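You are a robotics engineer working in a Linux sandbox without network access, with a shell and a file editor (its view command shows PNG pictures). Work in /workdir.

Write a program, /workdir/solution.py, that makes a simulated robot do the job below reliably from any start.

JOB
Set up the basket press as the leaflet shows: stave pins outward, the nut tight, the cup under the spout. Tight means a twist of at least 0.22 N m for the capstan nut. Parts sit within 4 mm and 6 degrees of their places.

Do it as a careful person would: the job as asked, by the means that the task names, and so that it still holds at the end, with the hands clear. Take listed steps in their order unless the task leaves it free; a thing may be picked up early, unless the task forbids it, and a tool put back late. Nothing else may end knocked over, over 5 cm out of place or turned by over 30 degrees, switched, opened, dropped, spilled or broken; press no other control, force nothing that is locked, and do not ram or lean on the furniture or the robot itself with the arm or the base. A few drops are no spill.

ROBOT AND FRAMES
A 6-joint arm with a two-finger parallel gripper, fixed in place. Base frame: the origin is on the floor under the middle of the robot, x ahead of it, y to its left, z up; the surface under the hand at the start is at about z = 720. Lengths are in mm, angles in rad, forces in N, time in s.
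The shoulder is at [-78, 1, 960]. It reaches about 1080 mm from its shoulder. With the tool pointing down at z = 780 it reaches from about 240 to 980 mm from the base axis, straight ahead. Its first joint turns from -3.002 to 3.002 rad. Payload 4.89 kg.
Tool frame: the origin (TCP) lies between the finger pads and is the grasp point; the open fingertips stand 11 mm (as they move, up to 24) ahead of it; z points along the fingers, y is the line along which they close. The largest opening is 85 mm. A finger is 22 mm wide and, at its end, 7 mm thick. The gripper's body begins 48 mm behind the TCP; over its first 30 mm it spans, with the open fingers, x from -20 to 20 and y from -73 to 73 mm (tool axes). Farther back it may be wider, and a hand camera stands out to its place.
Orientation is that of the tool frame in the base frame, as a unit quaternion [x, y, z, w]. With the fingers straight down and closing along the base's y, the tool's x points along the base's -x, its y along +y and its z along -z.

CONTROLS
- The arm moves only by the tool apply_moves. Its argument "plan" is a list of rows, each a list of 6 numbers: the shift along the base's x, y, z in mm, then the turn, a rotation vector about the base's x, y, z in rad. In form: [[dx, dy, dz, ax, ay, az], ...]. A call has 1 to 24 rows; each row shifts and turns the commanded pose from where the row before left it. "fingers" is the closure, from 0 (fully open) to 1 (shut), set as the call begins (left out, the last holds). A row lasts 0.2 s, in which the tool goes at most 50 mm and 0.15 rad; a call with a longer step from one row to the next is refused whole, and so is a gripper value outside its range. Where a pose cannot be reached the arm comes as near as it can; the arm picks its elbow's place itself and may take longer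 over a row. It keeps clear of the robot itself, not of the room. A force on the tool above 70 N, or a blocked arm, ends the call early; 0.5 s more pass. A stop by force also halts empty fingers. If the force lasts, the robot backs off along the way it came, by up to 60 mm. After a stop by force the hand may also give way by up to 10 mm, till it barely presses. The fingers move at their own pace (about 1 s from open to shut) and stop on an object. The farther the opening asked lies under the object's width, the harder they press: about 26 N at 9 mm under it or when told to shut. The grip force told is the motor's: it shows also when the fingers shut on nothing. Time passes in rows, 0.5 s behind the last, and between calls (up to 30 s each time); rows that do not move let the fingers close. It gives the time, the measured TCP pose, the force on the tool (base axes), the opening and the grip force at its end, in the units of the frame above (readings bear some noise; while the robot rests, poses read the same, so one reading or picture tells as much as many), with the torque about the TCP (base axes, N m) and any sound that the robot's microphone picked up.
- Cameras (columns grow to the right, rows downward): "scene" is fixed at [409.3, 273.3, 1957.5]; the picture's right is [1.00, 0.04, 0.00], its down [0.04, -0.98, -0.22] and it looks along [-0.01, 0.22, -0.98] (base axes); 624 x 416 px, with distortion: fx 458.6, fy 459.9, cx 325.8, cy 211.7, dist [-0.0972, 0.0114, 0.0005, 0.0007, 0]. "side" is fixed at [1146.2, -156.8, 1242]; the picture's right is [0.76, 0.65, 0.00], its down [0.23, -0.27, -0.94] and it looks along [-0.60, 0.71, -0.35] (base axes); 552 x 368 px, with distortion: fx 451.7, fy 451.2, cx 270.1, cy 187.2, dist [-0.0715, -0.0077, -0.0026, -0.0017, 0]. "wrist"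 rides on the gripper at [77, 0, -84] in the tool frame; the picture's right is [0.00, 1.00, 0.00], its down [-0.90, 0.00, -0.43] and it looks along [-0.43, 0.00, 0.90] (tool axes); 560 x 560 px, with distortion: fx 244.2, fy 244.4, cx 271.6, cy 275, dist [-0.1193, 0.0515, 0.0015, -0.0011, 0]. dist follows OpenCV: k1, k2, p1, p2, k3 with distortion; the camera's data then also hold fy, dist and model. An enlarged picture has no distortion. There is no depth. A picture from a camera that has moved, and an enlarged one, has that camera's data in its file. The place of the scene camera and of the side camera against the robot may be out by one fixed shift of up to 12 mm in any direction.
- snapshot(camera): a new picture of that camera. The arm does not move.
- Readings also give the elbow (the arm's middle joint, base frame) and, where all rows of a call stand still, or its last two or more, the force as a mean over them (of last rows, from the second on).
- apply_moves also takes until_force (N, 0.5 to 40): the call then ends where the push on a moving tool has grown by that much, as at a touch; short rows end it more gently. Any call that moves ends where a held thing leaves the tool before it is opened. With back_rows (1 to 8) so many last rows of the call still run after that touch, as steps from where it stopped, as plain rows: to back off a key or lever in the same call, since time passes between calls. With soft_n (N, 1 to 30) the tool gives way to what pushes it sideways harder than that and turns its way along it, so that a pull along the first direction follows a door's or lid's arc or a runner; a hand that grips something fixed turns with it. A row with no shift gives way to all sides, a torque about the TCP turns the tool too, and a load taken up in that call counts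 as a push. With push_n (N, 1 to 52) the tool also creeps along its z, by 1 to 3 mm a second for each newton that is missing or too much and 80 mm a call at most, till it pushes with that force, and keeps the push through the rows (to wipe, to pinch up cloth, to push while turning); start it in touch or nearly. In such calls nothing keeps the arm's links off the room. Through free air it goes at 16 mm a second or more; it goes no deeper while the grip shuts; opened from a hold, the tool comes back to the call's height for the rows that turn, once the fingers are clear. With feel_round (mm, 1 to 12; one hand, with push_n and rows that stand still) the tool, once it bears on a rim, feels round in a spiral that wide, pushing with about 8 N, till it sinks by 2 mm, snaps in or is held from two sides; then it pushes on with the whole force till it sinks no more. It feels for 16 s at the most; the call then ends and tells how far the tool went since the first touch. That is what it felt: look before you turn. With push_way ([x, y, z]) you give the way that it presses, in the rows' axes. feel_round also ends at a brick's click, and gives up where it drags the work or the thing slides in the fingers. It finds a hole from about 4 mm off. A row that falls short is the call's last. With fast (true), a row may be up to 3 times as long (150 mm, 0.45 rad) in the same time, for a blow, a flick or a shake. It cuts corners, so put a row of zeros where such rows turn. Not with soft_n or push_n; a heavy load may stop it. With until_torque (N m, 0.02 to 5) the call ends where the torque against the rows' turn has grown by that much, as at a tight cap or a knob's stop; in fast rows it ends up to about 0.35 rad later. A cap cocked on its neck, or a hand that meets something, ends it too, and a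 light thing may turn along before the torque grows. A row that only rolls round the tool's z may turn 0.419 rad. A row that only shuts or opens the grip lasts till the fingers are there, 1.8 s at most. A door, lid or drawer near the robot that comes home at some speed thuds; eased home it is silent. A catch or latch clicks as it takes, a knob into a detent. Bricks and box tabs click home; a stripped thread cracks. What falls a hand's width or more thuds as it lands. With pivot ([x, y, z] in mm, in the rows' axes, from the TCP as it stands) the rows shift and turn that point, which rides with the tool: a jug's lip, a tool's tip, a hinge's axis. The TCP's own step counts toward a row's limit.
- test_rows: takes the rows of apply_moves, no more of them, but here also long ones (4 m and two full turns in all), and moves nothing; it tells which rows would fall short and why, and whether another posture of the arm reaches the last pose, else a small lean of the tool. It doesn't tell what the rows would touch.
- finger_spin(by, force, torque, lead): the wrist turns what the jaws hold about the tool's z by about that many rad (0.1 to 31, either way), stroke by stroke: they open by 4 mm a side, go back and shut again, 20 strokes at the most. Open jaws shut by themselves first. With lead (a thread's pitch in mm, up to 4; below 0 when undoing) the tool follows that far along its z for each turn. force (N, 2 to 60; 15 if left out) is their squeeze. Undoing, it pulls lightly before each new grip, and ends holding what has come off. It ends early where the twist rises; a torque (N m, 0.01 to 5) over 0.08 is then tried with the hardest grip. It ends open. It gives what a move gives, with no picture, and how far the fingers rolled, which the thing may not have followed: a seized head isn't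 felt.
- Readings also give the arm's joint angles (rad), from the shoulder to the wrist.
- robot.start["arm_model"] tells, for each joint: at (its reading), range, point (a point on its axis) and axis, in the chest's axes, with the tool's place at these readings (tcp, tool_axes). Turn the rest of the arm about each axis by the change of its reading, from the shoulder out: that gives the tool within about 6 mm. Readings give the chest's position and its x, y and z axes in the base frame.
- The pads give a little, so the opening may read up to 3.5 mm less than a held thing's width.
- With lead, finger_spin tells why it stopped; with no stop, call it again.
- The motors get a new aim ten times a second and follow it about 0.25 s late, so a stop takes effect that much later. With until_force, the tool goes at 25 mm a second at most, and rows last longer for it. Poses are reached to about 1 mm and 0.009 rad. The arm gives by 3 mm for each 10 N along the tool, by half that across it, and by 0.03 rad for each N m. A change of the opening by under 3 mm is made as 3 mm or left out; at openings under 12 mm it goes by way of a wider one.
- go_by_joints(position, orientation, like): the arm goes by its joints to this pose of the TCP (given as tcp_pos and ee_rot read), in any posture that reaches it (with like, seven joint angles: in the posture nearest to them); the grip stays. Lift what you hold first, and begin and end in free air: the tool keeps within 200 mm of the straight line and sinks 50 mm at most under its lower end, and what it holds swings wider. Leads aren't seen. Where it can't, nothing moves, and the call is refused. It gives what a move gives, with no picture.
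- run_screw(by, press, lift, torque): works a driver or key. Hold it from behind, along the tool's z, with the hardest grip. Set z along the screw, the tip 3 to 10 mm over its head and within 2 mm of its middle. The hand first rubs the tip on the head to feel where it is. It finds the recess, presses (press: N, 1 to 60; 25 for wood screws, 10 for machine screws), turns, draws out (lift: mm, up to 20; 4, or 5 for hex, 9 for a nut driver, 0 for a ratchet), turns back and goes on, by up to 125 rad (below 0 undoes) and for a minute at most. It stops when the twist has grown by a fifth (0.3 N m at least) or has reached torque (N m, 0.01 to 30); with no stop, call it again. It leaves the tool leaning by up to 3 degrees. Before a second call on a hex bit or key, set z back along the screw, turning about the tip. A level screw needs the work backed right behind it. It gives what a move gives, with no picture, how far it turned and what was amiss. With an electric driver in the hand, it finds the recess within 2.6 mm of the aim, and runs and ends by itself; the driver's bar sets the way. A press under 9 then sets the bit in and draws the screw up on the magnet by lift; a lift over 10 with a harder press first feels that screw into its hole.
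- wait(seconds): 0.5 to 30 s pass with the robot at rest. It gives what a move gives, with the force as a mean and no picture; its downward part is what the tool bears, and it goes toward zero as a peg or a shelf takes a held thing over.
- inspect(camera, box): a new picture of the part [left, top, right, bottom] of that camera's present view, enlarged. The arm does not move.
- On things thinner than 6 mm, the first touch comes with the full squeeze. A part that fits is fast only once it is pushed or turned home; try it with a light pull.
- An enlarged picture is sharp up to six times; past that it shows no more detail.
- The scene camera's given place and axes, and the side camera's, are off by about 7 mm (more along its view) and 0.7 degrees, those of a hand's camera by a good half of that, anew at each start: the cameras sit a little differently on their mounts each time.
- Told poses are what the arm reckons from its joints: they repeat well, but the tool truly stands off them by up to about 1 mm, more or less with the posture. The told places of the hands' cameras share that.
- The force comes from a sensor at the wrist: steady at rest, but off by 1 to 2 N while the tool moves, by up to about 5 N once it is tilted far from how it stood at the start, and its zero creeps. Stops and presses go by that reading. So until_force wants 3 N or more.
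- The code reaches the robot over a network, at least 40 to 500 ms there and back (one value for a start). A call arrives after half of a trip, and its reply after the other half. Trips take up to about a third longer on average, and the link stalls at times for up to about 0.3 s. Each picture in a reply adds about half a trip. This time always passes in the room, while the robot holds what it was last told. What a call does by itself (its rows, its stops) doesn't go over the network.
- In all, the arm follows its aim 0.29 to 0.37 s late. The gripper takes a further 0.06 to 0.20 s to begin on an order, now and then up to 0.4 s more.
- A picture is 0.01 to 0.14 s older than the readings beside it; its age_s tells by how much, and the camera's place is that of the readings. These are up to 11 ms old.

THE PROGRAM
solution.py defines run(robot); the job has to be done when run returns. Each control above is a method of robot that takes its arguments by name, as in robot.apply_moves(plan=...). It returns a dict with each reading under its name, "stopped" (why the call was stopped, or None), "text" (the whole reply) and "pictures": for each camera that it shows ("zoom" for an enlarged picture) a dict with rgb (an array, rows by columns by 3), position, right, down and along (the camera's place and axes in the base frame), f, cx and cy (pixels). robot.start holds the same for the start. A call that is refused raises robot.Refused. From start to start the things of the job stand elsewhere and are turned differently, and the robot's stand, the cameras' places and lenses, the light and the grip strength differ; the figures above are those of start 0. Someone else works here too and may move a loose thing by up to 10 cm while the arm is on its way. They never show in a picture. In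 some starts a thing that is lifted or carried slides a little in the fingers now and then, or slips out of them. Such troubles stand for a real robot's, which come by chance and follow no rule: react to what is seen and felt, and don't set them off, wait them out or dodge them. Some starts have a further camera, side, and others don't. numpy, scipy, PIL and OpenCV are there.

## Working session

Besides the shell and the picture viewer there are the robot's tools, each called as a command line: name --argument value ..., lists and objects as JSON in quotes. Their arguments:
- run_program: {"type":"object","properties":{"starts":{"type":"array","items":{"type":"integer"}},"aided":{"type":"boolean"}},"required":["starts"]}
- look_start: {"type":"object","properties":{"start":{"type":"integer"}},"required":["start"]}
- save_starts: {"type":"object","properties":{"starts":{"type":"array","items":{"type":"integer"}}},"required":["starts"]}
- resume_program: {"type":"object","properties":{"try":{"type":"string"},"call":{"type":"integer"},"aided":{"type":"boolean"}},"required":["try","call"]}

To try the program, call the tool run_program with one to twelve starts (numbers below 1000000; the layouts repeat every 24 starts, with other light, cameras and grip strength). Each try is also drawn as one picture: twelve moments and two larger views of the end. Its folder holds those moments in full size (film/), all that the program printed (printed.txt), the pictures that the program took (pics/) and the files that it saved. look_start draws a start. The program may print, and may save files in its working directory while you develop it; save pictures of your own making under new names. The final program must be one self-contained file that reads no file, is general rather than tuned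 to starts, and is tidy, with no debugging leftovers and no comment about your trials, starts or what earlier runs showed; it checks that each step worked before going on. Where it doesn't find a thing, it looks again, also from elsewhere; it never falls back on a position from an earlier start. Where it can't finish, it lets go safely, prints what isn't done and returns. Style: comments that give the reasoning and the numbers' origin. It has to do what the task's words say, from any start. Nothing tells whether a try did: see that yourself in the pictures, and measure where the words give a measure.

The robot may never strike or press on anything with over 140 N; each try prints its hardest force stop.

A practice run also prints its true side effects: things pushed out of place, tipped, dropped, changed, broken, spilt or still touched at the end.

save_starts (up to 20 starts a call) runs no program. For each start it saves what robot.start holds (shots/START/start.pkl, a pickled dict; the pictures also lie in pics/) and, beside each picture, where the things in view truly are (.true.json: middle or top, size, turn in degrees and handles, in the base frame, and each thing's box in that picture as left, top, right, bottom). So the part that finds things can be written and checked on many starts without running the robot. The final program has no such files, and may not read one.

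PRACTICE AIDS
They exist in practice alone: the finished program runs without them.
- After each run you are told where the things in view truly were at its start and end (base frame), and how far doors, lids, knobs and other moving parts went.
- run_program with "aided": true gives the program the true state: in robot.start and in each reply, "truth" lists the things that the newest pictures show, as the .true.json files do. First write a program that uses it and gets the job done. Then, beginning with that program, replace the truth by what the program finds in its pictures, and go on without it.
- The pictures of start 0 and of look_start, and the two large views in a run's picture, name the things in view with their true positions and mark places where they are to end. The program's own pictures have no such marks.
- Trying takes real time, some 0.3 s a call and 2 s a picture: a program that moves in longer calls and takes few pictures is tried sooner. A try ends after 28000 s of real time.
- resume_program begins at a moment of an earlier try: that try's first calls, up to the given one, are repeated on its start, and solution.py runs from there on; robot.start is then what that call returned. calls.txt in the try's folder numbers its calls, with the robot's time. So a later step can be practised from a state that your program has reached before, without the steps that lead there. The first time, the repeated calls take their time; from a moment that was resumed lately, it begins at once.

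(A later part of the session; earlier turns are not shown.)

```bash
cd /workdir && ls dev dev/src runs && cat dev/build.py
```

```text
dev:
build.py
core.py
e1.py
e2.py
e3.py
hooks.py
lib0.py
m1.pkl
m1.py
m2.py
m3.pkl
m3.py
m4.py
m5.py
src
t1.py
t2.py
vis0.py

dev/src:
00_head.py
10_geom.py
20_models.py
30_arm.py
40_vision.py

runs:
002_start1
003_start0
005_start0
006_start0
007_start0
007_start17
007_start5
007_start7
008_start1
008_start10
008_start16
008_start17
008_start2
008_start3
008_start4
008_start5
008_start6
008_start7
008_start8
008_start9
import sys,glob
src=''.join(open(f).read() for f in sorted(glob.glob('/workdir/dev/src/*.py')))
open('/workdir/dev/core.py','w').write(src)
for f in sys.argv[1:]: src+='\n\n'+open('/workdir/dev/'+f).read()
open('/workdir/solution.py','w').write(src.rstrip('\n')+'\n')
```

```bash
cd /workdir/dev && cat src/00_head.py src/10_geom.py src/20_models.py
```

```text
"""Set up the basket press as the leaflet shows.

Order of work: pulp bags, staves, hoop, half plates, blocks, pressure disc, capstan nut, cup.

Every part is a known rigid shape, so it is found by laying the edges of its model on the wrist
camera's pictures. The press doubles as the target that calibrates that camera. Each part is
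looked at before it is taken, in the hand, and once it is in place; a step that failed is redone.

Lengths are in mm, angles in rad, forces in N. A pose is a 4 x 4 matrix. The press frame has its
origin on the table under the spindle, x towards the spout and z up.
"""
import functools
import itertools

import cv2
import numpy as np
from scipy.spatial import ConvexHull
from scipy.spatial.transform import Rotation

TABLE = 720.0  # height of the table top, from the task
UP = np.array([0.0, 0.0, 1.0])
DEG = np.pi / 180


class Trouble(Exception):
    """A step went wrong; the caller may look again and redo it."""


# ---------------------------------------------------------------------------------- geometry

def turn(vector):
    return Rotation.from_rotvec(vector).as_matrix()


def turn_between(start, end):
    """Rotation vector, in the outer frame, that takes one pose's axes to another's."""
    return Rotation.from_matrix(end[:3, :3] @ start[:3, :3].T).as_rotvec()


def pose(place=(0, 0, 0), axes=None):
    result = np.eye(4)
    result[:3, 3] = place
    if axes is not None:
        result[:3, :3] = axes
    return result


def level(x=0.0, y=0.0, z=0.0, yaw=0.0):
    return pose((x, y, z), turn(UP * yaw))


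def shifted(frame, by):
    return pose(frame[:3, 3] + by, frame[:3, :3])


def inverse(frame):
    return pose(-frame[:3, :3].T @ frame[:3, 3], frame[:3, :3].T)


def carry(frame, points):
    """Points given in a frame, expressed outside it."""
    return np.asarray(points, float) @ frame[:3, :3].T + frame[:3, 3]


def yaw_of(frame):
    return np.arctan2(frame[1, 0], frame[0, 0])


def lean_of(frame):
    """Angle between a frame's z and the vertical, whichever way up."""
    return np.arccos(min(1.0, abs(frame[2, 2])))


def wrap(angle, period=2 * np.pi):
    return (angle + period / 2) % period - period / 2


def length(vectors):
    return np.linalg.norm(vectors, axis=-1)


def unit(vectors):
    return vectors / (length(vectors)[..., None] + 1e-12)


def lathe(profile, sides=32, frame=None, tube=False):
    """A solid turned about z from (radius, z) pairs; a tube's profile closes on itself."""
    angles = np.arange(sides) * 2 * np.pi / sides
    rings = np.array([np.c_[r * np.cos(angles), r * np.sin(angles), np.full(sides, z)] for r, z in profile])
    return (rings if frame is None else carry(frame, rings)), tube


def box(x0, x1, y0, y1, z0, z1, frame=None):
    rings = np.array([[(x0, y0, z), (x1, y0, z), (x1, y1, z), (x0, y1, z)] for z in (z0, z1)], float)
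    return (rings if frame is None else carry(frame, rings)), False


def half_round(profile, chord):
    """A turned solid, cut off flat at y = chord."""
    rings = []
    for r, z in profile:
        angles = np.linspace(np.arcsin(chord / r), np.pi - np.arcsin(chord / r), 13)
        rings.append(np.c_[r * np.cos(angles), r * np.sin(angles), np.full(13, z)])
    return np.array(rings), False


class Shape:
    """Surface made of solids (stacks of rings): triangles, points on its edges and on its faces."""

    def __init__(self, solids, spacing=3.0, middle=None):
        triangles, edges = [], []
        for rings, tube in solids:
            count, sides, _ = rings.shape
            corners = rings.reshape(-1, 3)
            faces = [[k * sides + i, k * sides + (i + 1) % sides,
                      (k + 1) % count * sides + (i + 1) % sides, (k + 1) % count * sides + i]
                     for k in range(count if tube else count - 1) for i in range(sides)]
            if not tube:
                faces += [list(range(sides))[::-1], list(range((count - 1) * sides, count * sides))]
            normals = {}
            for face in faces:
                outline = corners[face]
                normal = unit(np.cross(outline, np.roll(outline, -1, 0)).sum(0))
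                triangles += [outline[[0, i, i + 1]] for i in range(1, len(face) - 1)]
                for ends in zip(face, face[1:] + face[:1]):
                    normals.setdefault(tuple(sorted(ends)), []).append(normal)
            edges += [(corners[a], corners[b], *pair) for (a, b), pair in normals.items()]
        self.triangles = np.array(triangles)
        corners = self.triangles.reshape(-1, 3)
        self.middle = (corners.min(0) + corners.max(0)) / 2 if middle is None else np.array(middle, float)
        self.radius = length(corners - self.middle).max()
        self.hull = corners[ConvexHull(corners).vertices]
        self._sample_edges(np.array(edges), spacing)
        self._sample_faces()

    def _sample_edges(self, edges, spacing):
        spans = edges[:, 1] - edges[:, 0]
        counts = np.maximum(1, np.round(length(spans) / spacing)).astype(int)
        which = np.repeat(np.arange(len(edges)), counts)
        along = np.concatenate([(np.arange(n) + 0.5) / n for n in counts])
        self.edge = edges[which, 0] + spans[which] * along[:, None]
        self.tangent = unit(spans[which])
        self.beside = edges[which, 2:]  # normals of the two faces that meet there
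        self.crease = (self.beside[:, 0] * self.beside[:, 1]).sum(1) < 0.8  # bent by over 37 degrees

    def _sample_faces(self):
        a, b, c = self.triangles.transpose(1, 0, 2)
        normals = np.cross(b - a, c - a)
        area = np.cumsum(length(normals) / 2)
        which = np.searchsorted(area, np.arange(8.0, area[-1], 16.0))  # a point for each 4 x 4 mm
        # Steps by the plastic number's inverse powers spread points evenly over a square.
        mix = np.outer(np.arange(len(which)), [0.7549, 0.5698]) % 1
        mix = np.where(mix.sum(1, keepdims=True) > 1, 1 - mix, mix)
        self.face = a[which] + mix[:, :1] * (b - a)[which] + mix[:, 1:] * (c - a)[which]
        self.normal = unit(normals[which])
        self.cloud = np.r_[self.face, self.edge[self.crease]]


def hidden(points, eye, triangles):
    """Which points a triangle hides from the eye (the Moeller-Trumbore test, all against all)."""
    if not len(triangles) or not len(points):
        return np.zeros(len(points), bool)
    rays = (points - eye).astype(np.float32)
    first, second = triangles[:, 1] - triangles[:, 0], triangles[:, 2] - triangles[:, 0]
    offset = eye - triangles[:, 0]
    facing = (np.cross(first, second) * offset).sum(1) > 0
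    first, second, offset = (v[facing].astype(np.float32) for v in (first, second, offset))
    across = np.cross(offset, first)
    scale = rays @ np.cross(second, first).T
    u, v = rays @ np.cross(second, offset).T, rays @ across.T
    return ((u >= 0) & (v >= 0) & (u + v <= scale) & ((second * across).sum(1) < 0.999 * scale)).any(1)


# ------------------------------------------------------------------------------------ shapes
# All sizes were measured by fitting these models to enlarged pictures of the real things.
# Heights count from the table, or from a part's underside.

BOARD_TOP = 12.0
TRAY_FLOOR = 72.0  # the staves stand on it
STEEL_FLOOR = 90.0  # the bags lie on it; the pockets' walls end at the same height
SPINDLE_TOP = 235.0
RING_X = 133.0  # middle of the brass ring that marks the cup's place
POCKETS = (18 + 36 * np.arange(10)) * DEG
POCKET_RADIUS = 67.2  # midway between the steel floor's edge (61.6) and a pocket's back (72.8)

ALONG_X = pose(axes=turn([0, np.pi / 2, 0]))
ALONG_Y = pose(axes=turn([-np.pi / 2, 0, 0]))

PRESS = Shape([
    box(-105, 179.5, -99.7, 99.7, 0, BOARD_TOP),
    lathe([(27.6, BOARD_TOP), (30.5, BOARD_TOP), (30.5, 13.1), (27.6, 13.1)], 32, level(RING_X), tube=True),
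    lathe([(30, 60), (92.5, 69), (97.2, 88.6), (96.2, 88.6), (91.2, 72.4), (30, 72.4)], 48, tube=True),
    lathe([(61.5, 73), (61.5, 89.6), (60.7, 90.4)], 48),
    box(-53, 53, -5.3, 5.3, 89, 98),
    lathe([(6, 98), (6, SPINDLE_TOP - 5.2), (4.1, SPINDLE_TOP)], 16),
    box(92, 120.2, -15.5, 15.5, 69, 73),
    box(94, 120.2, 13.5, 15.5, 73, 84.3),
    box(94, 120.2, -15.5, -13.5, 73, 84.3),
    *[box(72.8, 76.4, -19.3, 19.3, 72.4, 90.3, level(yaw=a)) for a in POCKETS]], 5.0, (0, 0, STEEL_FLOOR))

NUT_ARM = [(4.9, 16), (4.9, 42), (7.9, 45), (7.9, 53), (5.4, 56)]

SHAPES = {
    # Bag and half plate have their origin on the spindle's axis, as they lie in the press.
    "bag": Shape([half_round([(54, 0), (57.5, 7), (57.5, 39), (56.5, 46.8)], 9.3)]),
    # The pin is on the stave's +y side.
    "stave": Shape([box(-17, 17, -4.65, 4.65, 0, 97.5),
                    lathe([(3.7, 4.65), (3.7, 11.5)], 10, level(z=60.4) @ ALONG_Y)], middle=(0, 0, 49)),
    "hoop": Shape([lathe([(78.3, 0), (78.3, 17.5), (75.8, 17.5), (75.8, 0)], 48, tube=True),
                   box(78.3, 101.5, -6.2, 6.2, 0, 18.2), box(-101.5, -78.3, -6.2, 6.2, 0, 18.2)], 4.0),
    "plate": Shape([half_round([(58.4, 0), (58.4, 12.1)], 8.3), box(-39.7, 39.7, 20.4, 35.9, 12.1, 28.1)]),
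    "block": Shape([box(-44.9, 44.9, -12.9, 12.9, 0, 30.2)]),
    "disc": Shape([lathe([(30, 0), (30, 7), (15.5, 9), (15.5, 18.5), (14, 20), (6.9, 20), (6.9, 0)], tube=True)]),
    "nut": Shape([lathe([(16, 0), (16, 25), (14, 27), (6.3, 27), (6.3, 0)], tube=True),
                  *[lathe(NUT_ARM, 16, level(z=17, yaw=a) @ ALONG_X) for a in (0, np.pi)]], 2.5),
    "cup": Shape([lathe([(24, 0), (27.7, 41.8), (24.5, 41.8), (21, 4), (1, 4), (1, 0)], tube=True)]),
}


# -------------------------------------------------------------------------------------- hand

CAMERA = pose((77, 0, -84), np.array([[0, 1, 0], [-0.9028, 0, -0.4299], [-0.4299, 0, 0.9028]]).T)
FULL_GAP = 85.0


def tip_reach(gap):
    """How far the fingertips stand ahead of the TCP: they swing on links 57 mm long."""
    return 10.5 + 57.15 * (np.sqrt(1 - (gap / 114.3 - 0.086) ** 2) - 0.752)


class Hand:
    """The gripper at one opening, as convex pieces in the tool frame (measured from side views)."""

    def __init__(self, gap):
        half, tip = gap / 2, tip_reach(gap)
        elbow = np.array([63.5 + 8 * gap / FULL_GAP, -62 - 32 * gap / FULL_GAP])
        outlines = [  # half width in x, and outline in (y, z), of one finger's pieces
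            (11, [(half, tip), (half + 7, tip), (half + 7, tip - 38), (half, tip - 38)]),
            (8.5, [(half + 7, tip - 6), (half + 13.5, tip - 6), (half + 13.5, tip - 38), (half + 7, tip - 38)]),
            (14, [(half + 8, tip - 37), (half + 29, tip - 41), (half + 33, tip - 47), elbow, elbow - (4, 11), (30, -92)]),
            (19.5, [(half, tip - 39), (half + 14, tip - 39), (22, -85), (5, -80)])]
        pieces = [np.array([(x, side * y, z) for y, z in outline for x in (-width, width)])
                  for side in (-1, 1) for width, outline in outlines]
        pieces += [solid[0].reshape(-1, 3) for solid in (
            (np.array([[(x, s * y, z) for x in (-20, 20) for s in (-1, 1)] for y, z in ((22, -48), (42, -75), (42, -92))]),),
            lathe([(41, -92), (41, -180)], 8), lathe([(50, -180), (50, -290)], 8),
            box(-55, -30, -18, 18, -119, -79),  # connector
            box(-15, 15, -15, 15, -29, -2, CAMERA), box(35, 72, -6, 6, -128, -103))]  # camera and its bracket
        self.corners = np.concatenate(pieces)
        self.planes, triangles = [], []
        for piece in pieces:
            hull = ConvexHull(piece)
            self.planes.append(np.unique(hull.equations.round(4), axis=0))
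            for face, plane in zip(piece[hull.simplices], hull.equations):
                outward = np.cross(face[1] - face[0], face[2] - face[0]) @ plane[:3] > 0
                triangles.append(face if outward else face[::-1])
        self.triangles = np.array(triangles)

    def distance(self, points):
        """Least distance of points (tool frame) from the hand, never too great; below 0 inside it."""
        if not len(points):
            return np.inf
        return min((points @ planes[:, :3].T + planes[:, 3]).max(1).min() for planes in self.planes)


@functools.lru_cache(maxsize=None)
def hand_at(gap):
    return Hand(gap)
```

```bash
cd /workdir/dev && cat src/30_arm.py src/40_vision.py hooks.py e3.py
```

```text
# --------------------------------------------------------------------------------------- arm
# Link lengths and joint ranges are those of robot.start["arm_model"], less a margin.

SHOULDER = np.array([60.0, 0.0, 960.0])  # where the first axis meets the second
UPPER_ARM, FOREARM, SIDE_OFFSET, WRIST_LINK, TOOL_LENGTH = 425.0, 392.0, 134.0, 100.0, 242.0
ROLL_LIMIT = 2.97
DOWN = np.diag([-1.0, 1.0, -1.0])  # tool axes with the fingers straight down


def tool_axes(yaw, tilt=0.0):
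    """Fingers down, the camera looking towards yaw; tilt swings the fingertips that way too."""
    return turn(UP * yaw) @ turn([0, -tilt, 0]) @ DOWN


def joints(tcp):
    """First joint, elbow bend and tool roll at a pose, or None beyond reach."""
    along = tcp[:3, 2]
    wrist = tcp[:3, 3] - TOOL_LENGTH * along - SHOULDER
    radius = np.hypot(*wrist[:2])
    if radius < SIDE_OFFSET + 90:
        return None
    base = np.arctan2(wrist[1], wrist[0]) - np.arcsin(SIDE_OFFSET / radius)
    side = np.array([-np.sin(base), np.cos(base), 0])
    link = unit(np.cross(along, side))
    span = length(wrist - SIDE_OFFSET * side - WRIST_LINK * link)
    cosine = (span ** 2 - UPPER_ARM ** 2 - FOREARM ** 2) / (2 * UPPER_ARM * FOREARM)
    if not np.cos(2.80) < cosine < np.cos(0.22):  # a nearly straight elbow moves badly
        return None
    roll = np.arctan2(np.cross(tcp[:3, 0], link) @ along, -link @ tcp[:3, 0])
    return base, np.arccos(cosine), roll


def reachable(tcp):
    angles = joints(tcp)
    return angles is not None and abs(angles[2]) < ROLL_LIMIT and abs(angles[0]) < 2.8


def bearing(point):
    return np.arctan2(point[1] - SHOULDER[1], point[0] - SHOULDER[0])


def within_reach(tcp):
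    """The pose itself, or the nearest one in or out along its bearing that the arm reaches."""
    outward = turn(UP * bearing(tcp[:3, 3]))[:, 0]
    sign = -1 if length(tcp[:2, 3] - SHOULDER[:2]) > 550 else 1
    for step in range(0, 500, 5):
        candidate = shifted(tcp, sign * step * outward)
        if joints(candidate) is not None:
            return candidate
    return tcp


def polar(tcp):
    """A pose as bearing, radius, height, lean (two numbers) and spin, the last three taken
    against the bearing. Blending these swings the arm round its base without winding the wrist."""
    heading = bearing(tcp[:3, 3])
    axes = turn(-UP * heading) @ tcp[:3, :3]
    lean = unit(np.cross(-UP, axes[:, 2])) * lean_of(tcp)
    spin = yaw_of(turn(-lean) @ axes @ DOWN)
    angles = joints(within_reach(tcp))
    near = 0.0 if angles is None else wrap(angles[0] - heading) - angles[2]
    return np.array([heading, length(tcp[:2, 3] - SHOULDER[:2]), tcp[2, 3], *lean[:2], near + wrap(spin - near)])


def from_polar(values):
    heading, radius, z, lean_x, lean_y, spin = values
    swing = turn(UP * heading)
    return pose(swing[:, 0] * radius + (*SHOULDER[:2], z), swing @ turn([lean_x, lean_y, 0]) @ tool_axes(spin))


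def line(start, end, step=45.0, swing=0.14):
    """Poses along the straight way, each within a row's limits (50 mm, 0.15 rad) of the last."""
    shift, rotation = end[:3, 3] - start[:3, 3], turn_between(start, end)
    count = max(1, int(np.ceil(max(length(shift) / step, length(rotation) / swing))))
    return [pose(start[:3, 3] + shift * t, turn(rotation * t) @ start[:3, :3]) for t in np.arange(1, count + 1) / count]


def arc(start, end, height):
    """Poses up to a height, round the base, and down to the end."""
    first, last = polar(start), polar(end)
    first[2], last[2] = max(first[2], height), max(last[2], height)
    change = last - first
    count = int(np.ceil(max(length([change[0] * max(first[1], last[1]), change[1], change[2]]) / 45,
                            length([change[3], change[4], change[0] + change[5]]) / 0.135, 1)))
    way = [within_reach(from_polar(first + change * t)) for t in np.linspace(0, 1, count + 1)] + [end]
    poses = [start]
    for goal in way:
        if length(goal[:3, 3] - poses[-1][:3, 3]) > 1 or length(turn_between(poses[-1], goal)) > 0.005 or goal is end:
            poses += line(poses[-1], goal, 49.0, 0.148)
    return poses[1:]


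class Arm:
    """Sends paths to the robot and keeps its latest readings."""

    def __init__(self, robot):
        self.robot = robot
        self.note(robot.start)

    def note(self, reply):
        self.reply = reply
        self.tcp = pose(reply["tcp_pos"], Rotation.from_quat(reply["ee_rot"]).as_matrix())
        self.gap = reply["finger_gap"]
        self.force = np.array(reply.get("mean force", reply["force"]), float)
        self.torque = np.array(reply["torque"], float)
        return reply

    def rows(self, plan, gap=None, **options):
        if gap is not None:
            options["fingers"] = float(np.clip(1 - gap / FULL_GAP, 0, 1))
        return self.note(self.robot.apply_moves(plan=np.asarray(plan, float).tolist(), **options))

    def follow(self, poses, gap=None, **options):
        """Go through the poses; returns why the arm stopped early, or None."""
        poses = list(poses)
        while poses:
            poses = line(self.tcp, poses[0], 49.5, 0.149) + poses[1:]
            batch, poses = poses[:24], poses[24:]
            plan = [np.r_[b[:3, 3] - a[:3, 3], turn_between(a, b)] for a, b in zip([self.tcp] + batch, batch)]
            stopped = self.rows(plan, gap, **options)["stopped"]
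            gap = None
            if stopped:
                return stopped
        return None

    def move(self, goal, step=45.0, gap=None, **options):
        return self.follow(line(self.tcp, goal, step), gap, **options)


# ------------------------------------------------------------------------------------ vision

class View:
    """One picture with its camera. mount corrects the camera's told pose, in its own axes."""

    def __init__(self, picture, mount=None, tcp=None, gap=FULL_GAP):
        left, _, right = np.linalg.svd(np.c_[picture["right"], picture["down"], picture["along"]])
        self.told = pose(picture["position"], left @ right)
        self.mount = np.eye(4) if mount is None else mount
        self.tcp, self.gap = tcp, gap
        self.focal = np.array([picture["f"], picture.get("fy", picture["f"])])
        self.centre = np.array([picture["cx"], picture["cy"]])
        self.distortion = np.array(picture.get("dist", np.zeros(5)), float)
        self.rgb = cv2.GaussianBlur(np.asarray(picture["rgb"], np.float32), (0, 0), 0.8)
        self.size = np.array(self.rgb.shape[1::-1])

    @property
    def camera(self):
        return self.told @ self.mount

    @property
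    def eye(self):
        return self.camera[:3, 3]

    def project(self, points):
        seen = carry(inverse(self.camera), points)
        flat = seen[..., :2] / np.maximum(seen[..., 2:], 1e-3)
        if self.distortion.any():
            k1, k2, p1, p2, _ = self.distortion
            x, y = np.clip(flat[..., 0], -1.6, 1.6), np.clip(flat[..., 1], -1.6, 1.6)
            r2 = x * x + y * y
            gain = 1 + k1 * r2 + k2 * r2 * r2
            flat = np.stack([x * gain + 2 * p1 * x * y + p2 * (r2 + 2 * x * x),
                             y * gain + p1 * (r2 + 2 * y * y) + 2 * p2 * x * y], -1)
        return flat * self.focal + self.centre

    def inside(self, pixels, margin=2):
        return ((pixels >= margin) & (pixels < self.size - 1 - margin)).all(-1)

    def scale(self, point):
        """Pixels for each mm at a point."""
        return self.focal[0] / max(carry(inverse(self.camera), point)[2], 30.0)

    @staticmethod
    def read(image, pixels):
        """Values of an image between its pixels; 0 outside it."""
        grid = np.clip(pixels, -9, 9999).astype(np.float32)
        values = cv2.remap(image, np.atleast_2d(grid[..., 0]), np.atleast_2d(grid[..., 1]), cv2.INTER_LINEAR)
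        return values.reshape(pixels.shape[:-1] + image.shape[2:])

    def grain(self):
        """Edges as a field of doubled angles, near length 1 on a clear edge whatever its contrast."""
        gx, gy = (cv2.Sobel(self.rgb, cv2.CV_32F, *order, scale=1 / 8) for order in ((1, 0), (0, 1)))
        xx, yy, xy = (gx * gx).sum(2), (gy * gy).sum(2), (gx * gy).sum(2)
        floor = max(16.0, 9 * float(np.median(xx + yy)))  # three times the picture's noise, 4 levels at least
        return np.dstack([xx - yy, 2 * xy]) / (xx + yy + floor)[..., None]

    def hand_triangles(self):
        if self.tcp is None:
            return np.zeros((0, 3, 3))
        return carry(self.tcp, hand_at(round(self.gap)).triangles)


def occluders(view, middle, radius, others):
    """Triangles of the hand, and of those other things that may stand before a ball."""
    sight = middle - view.eye
    found = [view.hand_triangles]
    for shape, frame in others:
        to_other = carry(frame, shape.middle) - view.eye
        share = np.clip(to_other @ sight / (sight @ sight), 0, 1)
        if length(to_other - share * sight) < shape.radius + radius * share:
            found.append(carry(frame, shape.triangles))
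    return np.concatenate(found)


class Outline:
    """The edge points of a shape that a view shows: its contour, and its creases."""

    def __init__(self, view, shape, frame, others=()):
        eye = carry(inverse(frame), view.eye)
        facing = (shape.beside * (eye - shape.edge)[:, None]).sum(2) > 0
        contour = facing[:, 0] != facing[:, 1]
        keep = np.flatnonzero(contour | (facing.all(1) & shape.crease))
        keep = keep[view.inside(view.project(carry(frame, shape.edge[keep])))]
        lifted = shape.edge[keep] + 0.15 * shape.beside[keep].sum(1)  # off the surface, which would hide itself
        clear = ~hidden(lifted, eye, shape.triangles)
        keep, lifted = keep[clear], lifted[clear]
        screen = occluders(view, carry(frame, shape.middle), shape.radius, others)
        keep = keep[~hidden(carry(frame, lifted), view.eye, screen)]
        self.view, self.points, self.tangents, self.contour = view, shape.edge[keep], shape.tangent[keep], contour[keep]
        self.found = self.normals = self.weights = None

    def pixels(self, frame):
        """The points in the picture, and the unit normals of their edges there."""
        pixels = self.view.project(carry(frame, self.points))
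        along = unit(self.view.project(carry(frame, self.points + 0.5 * self.tangents)) - pixels)
        return pixels, np.c_[-along[:, 1], along[:, 0]]

    def match(self, frame, window):
        """Seek each point's edge within a window (pixels) along its normal."""
        pixels, normals = self.pixels(frame)
        steps = np.arange(-window - 1, window + 1.01, 0.5)
        ladder = pixels[:, None] + normals[:, None] * steps[:, None]
        sideways = normals[:, None, ::-1] * (1.5, -1.5)
        profile = sum(View.read(self.view.rgb, ladder + k * sideways) for k in (-1, 0, 1)) / 3
        slope, steps = length(profile[:, 2:] - profile[:, :-2]), steps[2:-2]
        before, here, after = slope[:, :-2], slope[:, 1:-1], slope[:, 2:]
        peaks = np.where((here >= before) & (here >= after), here, 0)
        best = np.arange(len(pixels)), np.argmax(np.sqrt(peaks) * np.exp(-0.5 * (steps / (0.8 * window)) ** 2), 1)
        between = (before[best] - after[best]) / np.minimum(before[best] - 2 * here[best] + after[best], -1e-6)
        self.found = pixels + normals * (steps[best[1]] + 0.25 * np.clip(between, -1, 1))[:, None]
        self.normals = normals
        # A step of 20 levels a pixel is a sure edge. Creases are rounded, so they count for less.
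        self.weights = (np.minimum(peaks[best], 20) / 20 * (peaks[best] > 3) * np.where(self.contour, 1.0, 0.6)
                        * self.view.inside(pixels, window + 2))

    def misfit(self, frame):
        return ((self.view.project(carry(frame, self.points)) - self.found) * self.normals).sum(1)

    def support(self, frame):
        """For each point, about 1 where the picture has an edge of its direction, else about 0."""
        pixels, normals = self.pixels(frame)
        doubled = np.c_[normals[:, 0] ** 2 - normals[:, 1] ** 2, 2 * normals[:, 0] * normals[:, 1]]
        return (View.read(self.view.grain, pixels) * doubled).sum(1)


def solve(misfit, weights, spread, tolerance, start=None):
    """Robust Gauss-Newton. spread is how far each unknown is likely to lie from 0; a misfit
    well over the tolerance (pixels) is taken for a wrong edge."""
    values = np.zeros(len(spread)) if start is None else start
    base = misfit(values)
    slopes = np.array([(misfit(values + 1e-4 * e) - base) / 1e-4 for e in np.eye(len(values))]).T
    prior, change = 1 / np.asarray(spread) ** 2, np.zeros(len(values))
    for _ in range(8):
        trust = weights ** 2 / (1 + ((base + slopes @ change) / tolerance) ** 2)
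        change = -np.linalg.solve(slopes.T @ (slopes * trust[:, None]) + np.diag(prior),
                                  slopes.T @ (trust * base) + prior * values)
    return values + change


def nudged(frame, values, about=(0, 0, 0)):
    """A pose shifted by values[:3] and turned by values[3:], in its own axes, about a point."""
    return frame @ pose(about) @ pose(values[:3], turn(values[3:])) @ pose(-np.asarray(about, float))


STANDING = (20, 20, 1e-4, 1e-6, 1e-6, 0.3)  # a level thing at a known height: x, y and yaw are free


def refine(shape, frame, views, others=(), spread=STANDING, reach=2.5):
    """Pull a pose, good to about reach (mm), onto the pictures' edges."""
    values, now = np.zeros(6), frame
    for share in (1.0, 0.7, 0.45, 0.3, 0.0):
        if share in (1.0, 0.45):
            outlines = [o for o in (Outline(view, shape, now, others) for view in views) if len(o.points) > 5]
        if not outlines:
            break
        windows = [max(2.0, round(share * reach * o.view.scale(carry(now, shape.middle)))) for o in outlines]
        for outline, window in zip(outlines, windows):
            outline.match(now, window)
        values = solve(lambda v: np.concatenate([o.misfit(nudged(frame, v, shape.middle)) for o in outlines]),
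                       np.concatenate([o.weights for o in outlines]), spread, max(windows) / 4, values)
        now = nudged(frame, values, shape.middle)
    return now


def sweep(shape, frame, views, span, step, turns=(0.0,), others=()):
    """Try level shifts within +-span and the given turns; returns the pose whose edges fit best."""
    steps = np.arange(-span, span + 1e-6, step)
    shifts = np.array([(x, y, 0) for x in steps for y in steps])
    fields = [cv2.GaussianBlur(v.grain, (0, 0), max(0.6, 0.45 * step * v.scale(carry(frame, shape.middle)))) for v in views]
    best, best_score = frame, -np.inf
    for angle in turns:
        middle = carry(frame, shape.middle)
        turned = pose(middle) @ level(yaw=angle) @ pose(-middle) @ frame
        scores, count = np.zeros(len(shifts)), 1
        for view, field in zip(views, fields):
            outline = Outline(view, shape, turned, others)
            if len(outline.points) > 5:
                thin = slice(None, None, len(outline.points) // 250 + 1)
                normals = outline.pixels(turned)[1][thin]
                doubled = np.c_[normals[:, 0] ** 2 - normals[:, 1] ** 2, 2 * normals[:, 0] * normals[:, 1]]
                pixels = view.project(carry(turned, outline.points[thin]) + shifts[:, None])
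                scores += (View.read(field, pixels) * doubled).sum((1, 2))
                count += len(normals)
        if scores.max() / count > best_score:
            best, best_score = shifted(turned, shifts[scores.argmax()]), scores.max() / count
    return best


def edge_support(shape, frame, views, others=()):
    """Mean support of a shape's contour in the views, and the number of points it rests on."""
    values = [np.zeros(0)]
    for view in views:
        outline = Outline(view, shape, frame, others)
        if len(outline.points):
            values.append(outline.support(frame)[outline.contour])
    values = np.concatenate(values)
    return (values.mean() if len(values) else 0.0), len(values)


def spot_tray(view):
    """The red tray round its grey floor: returns the middle and how red the ring is."""
    logs = np.log(view.rgb + 3)
    # This measure ignores a warm or cool light. The tray has 0.4 to 0.8; tiles and woods have under 0.2.
    red = np.clip((logs @ (1, -2, 1) - 0.2) / 0.2, 0, 1).astype(np.float32)
    step = 3.0
    grid = np.stack(np.meshgrid(np.arange(-600, 1200, step), np.arange(-1100, 1100, step), [TABLE + 85.0]), -1)[:, :, 0]
    flat = View.read(red, view.project(grid))
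    radius = step * length(np.stack(np.meshgrid(np.arange(-42, 43), np.arange(-42, 43)), -1))
    ring, rest = (radius > 64) & (radius < 95), (radius < 58) | ((radius > 105) & (radius < 125))
    score = cv2.filter2D(flat, -1, (ring / ring.sum() - rest / rest.sum()).astype(np.float32))
    best = np.unravel_index(score.argmax(), score.shape)
    return grid[best] * (1, 1, 0) + TABLE * UP, float(score[best])


def calibrate(views, frames):
    """Solve for the camera's mount and the press's pose together. frames holds the press as each
    view alone shows it; they disagree by the mount's error, which turns with the tool."""
    press = level(*np.mean([f[:2, 3] for f in frames], 0), TABLE, yaw_of(frames[0]))
    outlines = [Outline(view, PRESS, frame) for view, frame in zip(views, frames)]
    spread = (20, 20, 0.05, 1e-6, 1e-6, 0.1) + (6,) * 3 + (0.01,) * 3

    def misfit(values):
        for view in views:
            view.mount = nudged(np.eye(4), values[6:])
        return np.concatenate([o.misfit(nudged(press, values[:6])) for o in outlines])

    values = np.zeros(12)
    for tolerance in (20.0, 3.0, 1.0, 0.6, 0.5):
        if tolerance != 3.0:
            for outline, frame in zip(outlines, frames):
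                outline.match(frame, 3.0)
        values = solve(misfit, np.concatenate([o.weights for o in outlines]), spread, tolerance, values)
        error = np.abs(misfit(values))[np.concatenate([o.weights for o in outlines]) > 0.3]
        frames = [nudged(press, values[:6])] * len(views)
    return frames[0], views[0].mount, float(np.median(error))


import pickle as _pk, time as _time, builtins as _bi
np.set_printoptions(suppress=True,precision=2,linewidth=220)
_LOG=open('log.txt','a');_T0=_time.time()
def log(*a): _bi.print('[%4d]'%(_time.time()-_T0),*a,file=_LOG,flush=True)
def run(robot):
    arm=Arm(robot);lens=robot.start['pictures']['wrist'];saved=[]
    def shot(box_,tag):
        z=robot.inspect(camera='wrist',box=[int(b) for b in box_])['pictures']['zoom'];saved.append(dict(pic=z,tcp=arm.tcp,gap=arm.gap,tag=tag));return View(z,None,arm.tcp,arm.gap)
    def look(P,mm,tag):
        c=arm.tcp@CAMERA;v=View(dict(lens,position=c[:3,3],right=c[:3,0],down=c[:3,1],along=c[:3,2]))
        uv=v.project(P);h=np.clip(mm*v.scale(P)/2,47,279);uv=np.clip(uv,h,559-h);return shot([*(uv-h),*(uv+h)],tag)
    def stand(eye,R):
        T=within_reach(pose(eye-R@CAMERA[:3,3],R));r=arm.follow(arc(arm.tcp,T,1040));log(T[:3,3],arm.tcp[:3,3],r,arm.reply['t'])
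    p,sc=spot_tray(View(robot.start['pictures']['scene']));b=bearing(p);log('tray',p,sc)
    V=[];F=[];yaw=None
    for spin,ahead,side,h in [(2.3,70,-60,410),(.8,130,60,390),(-.8,0,-60,420),(-2.3,70,60,400)]:
        stand(p+turn(UP*(b+spin))@[-ahead,side,h],tool_axes(b+spin))
        v=look(p+70*UP,330,'cal');q,sc=spot_tray(v)
        T=sweep(PRESS,level(*q),[v],4,2,np.arange(0,360,3)*DEG) if yaw is None else level(*q,yaw)
        T=refine(PRESS,sweep(PRESS,T,[v],6,1.5,(-.03,0,.03)),[v],spread=(20,20,8,1e-6,1e-6,.1));yaw=yaw_of(T);p=q
        V.append(v);F.append(T);log(sc,T[:3,3],yaw)
    P,M,e=calibrate(V,F);log('CAL',P[:3,3],round(yaw_of(P),4),M[:3,3],turn_between(np.eye(4),M)/DEG,round(e,2),edge_support(PRESS,P,V)[0])
    xs=[430,200,-10,-180,-350,-520]
    for x,y in [(x,-200) for x in xs]+[(x,30) for x in xs[::-1]]:
        stand(carry(P,[x,y,460]),tool_axes(yaw_of(P)+np.pi/2));shot([111,0,431,320],'survey')
    stand(carry(P,[0,-100,520]),tool_axes(yaw_of(P)+np.pi/2,.2))
    z=robot.snapshot(camera='wrist')['pictures']['wrist'];saved.append(dict(pic=z,tcp=arm.tcp,gap=arm.gap,tag='wide'))
    saved.append(dict(pic=robot.snapshot(camera='scene')['pictures']['scene'],tcp=arm.tcp,gap=arm.gap,tag='scene'))
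    _pk.dump(dict(views=saved,press=P,mount=M),open('survey.pkl','wb'));log('end')
```

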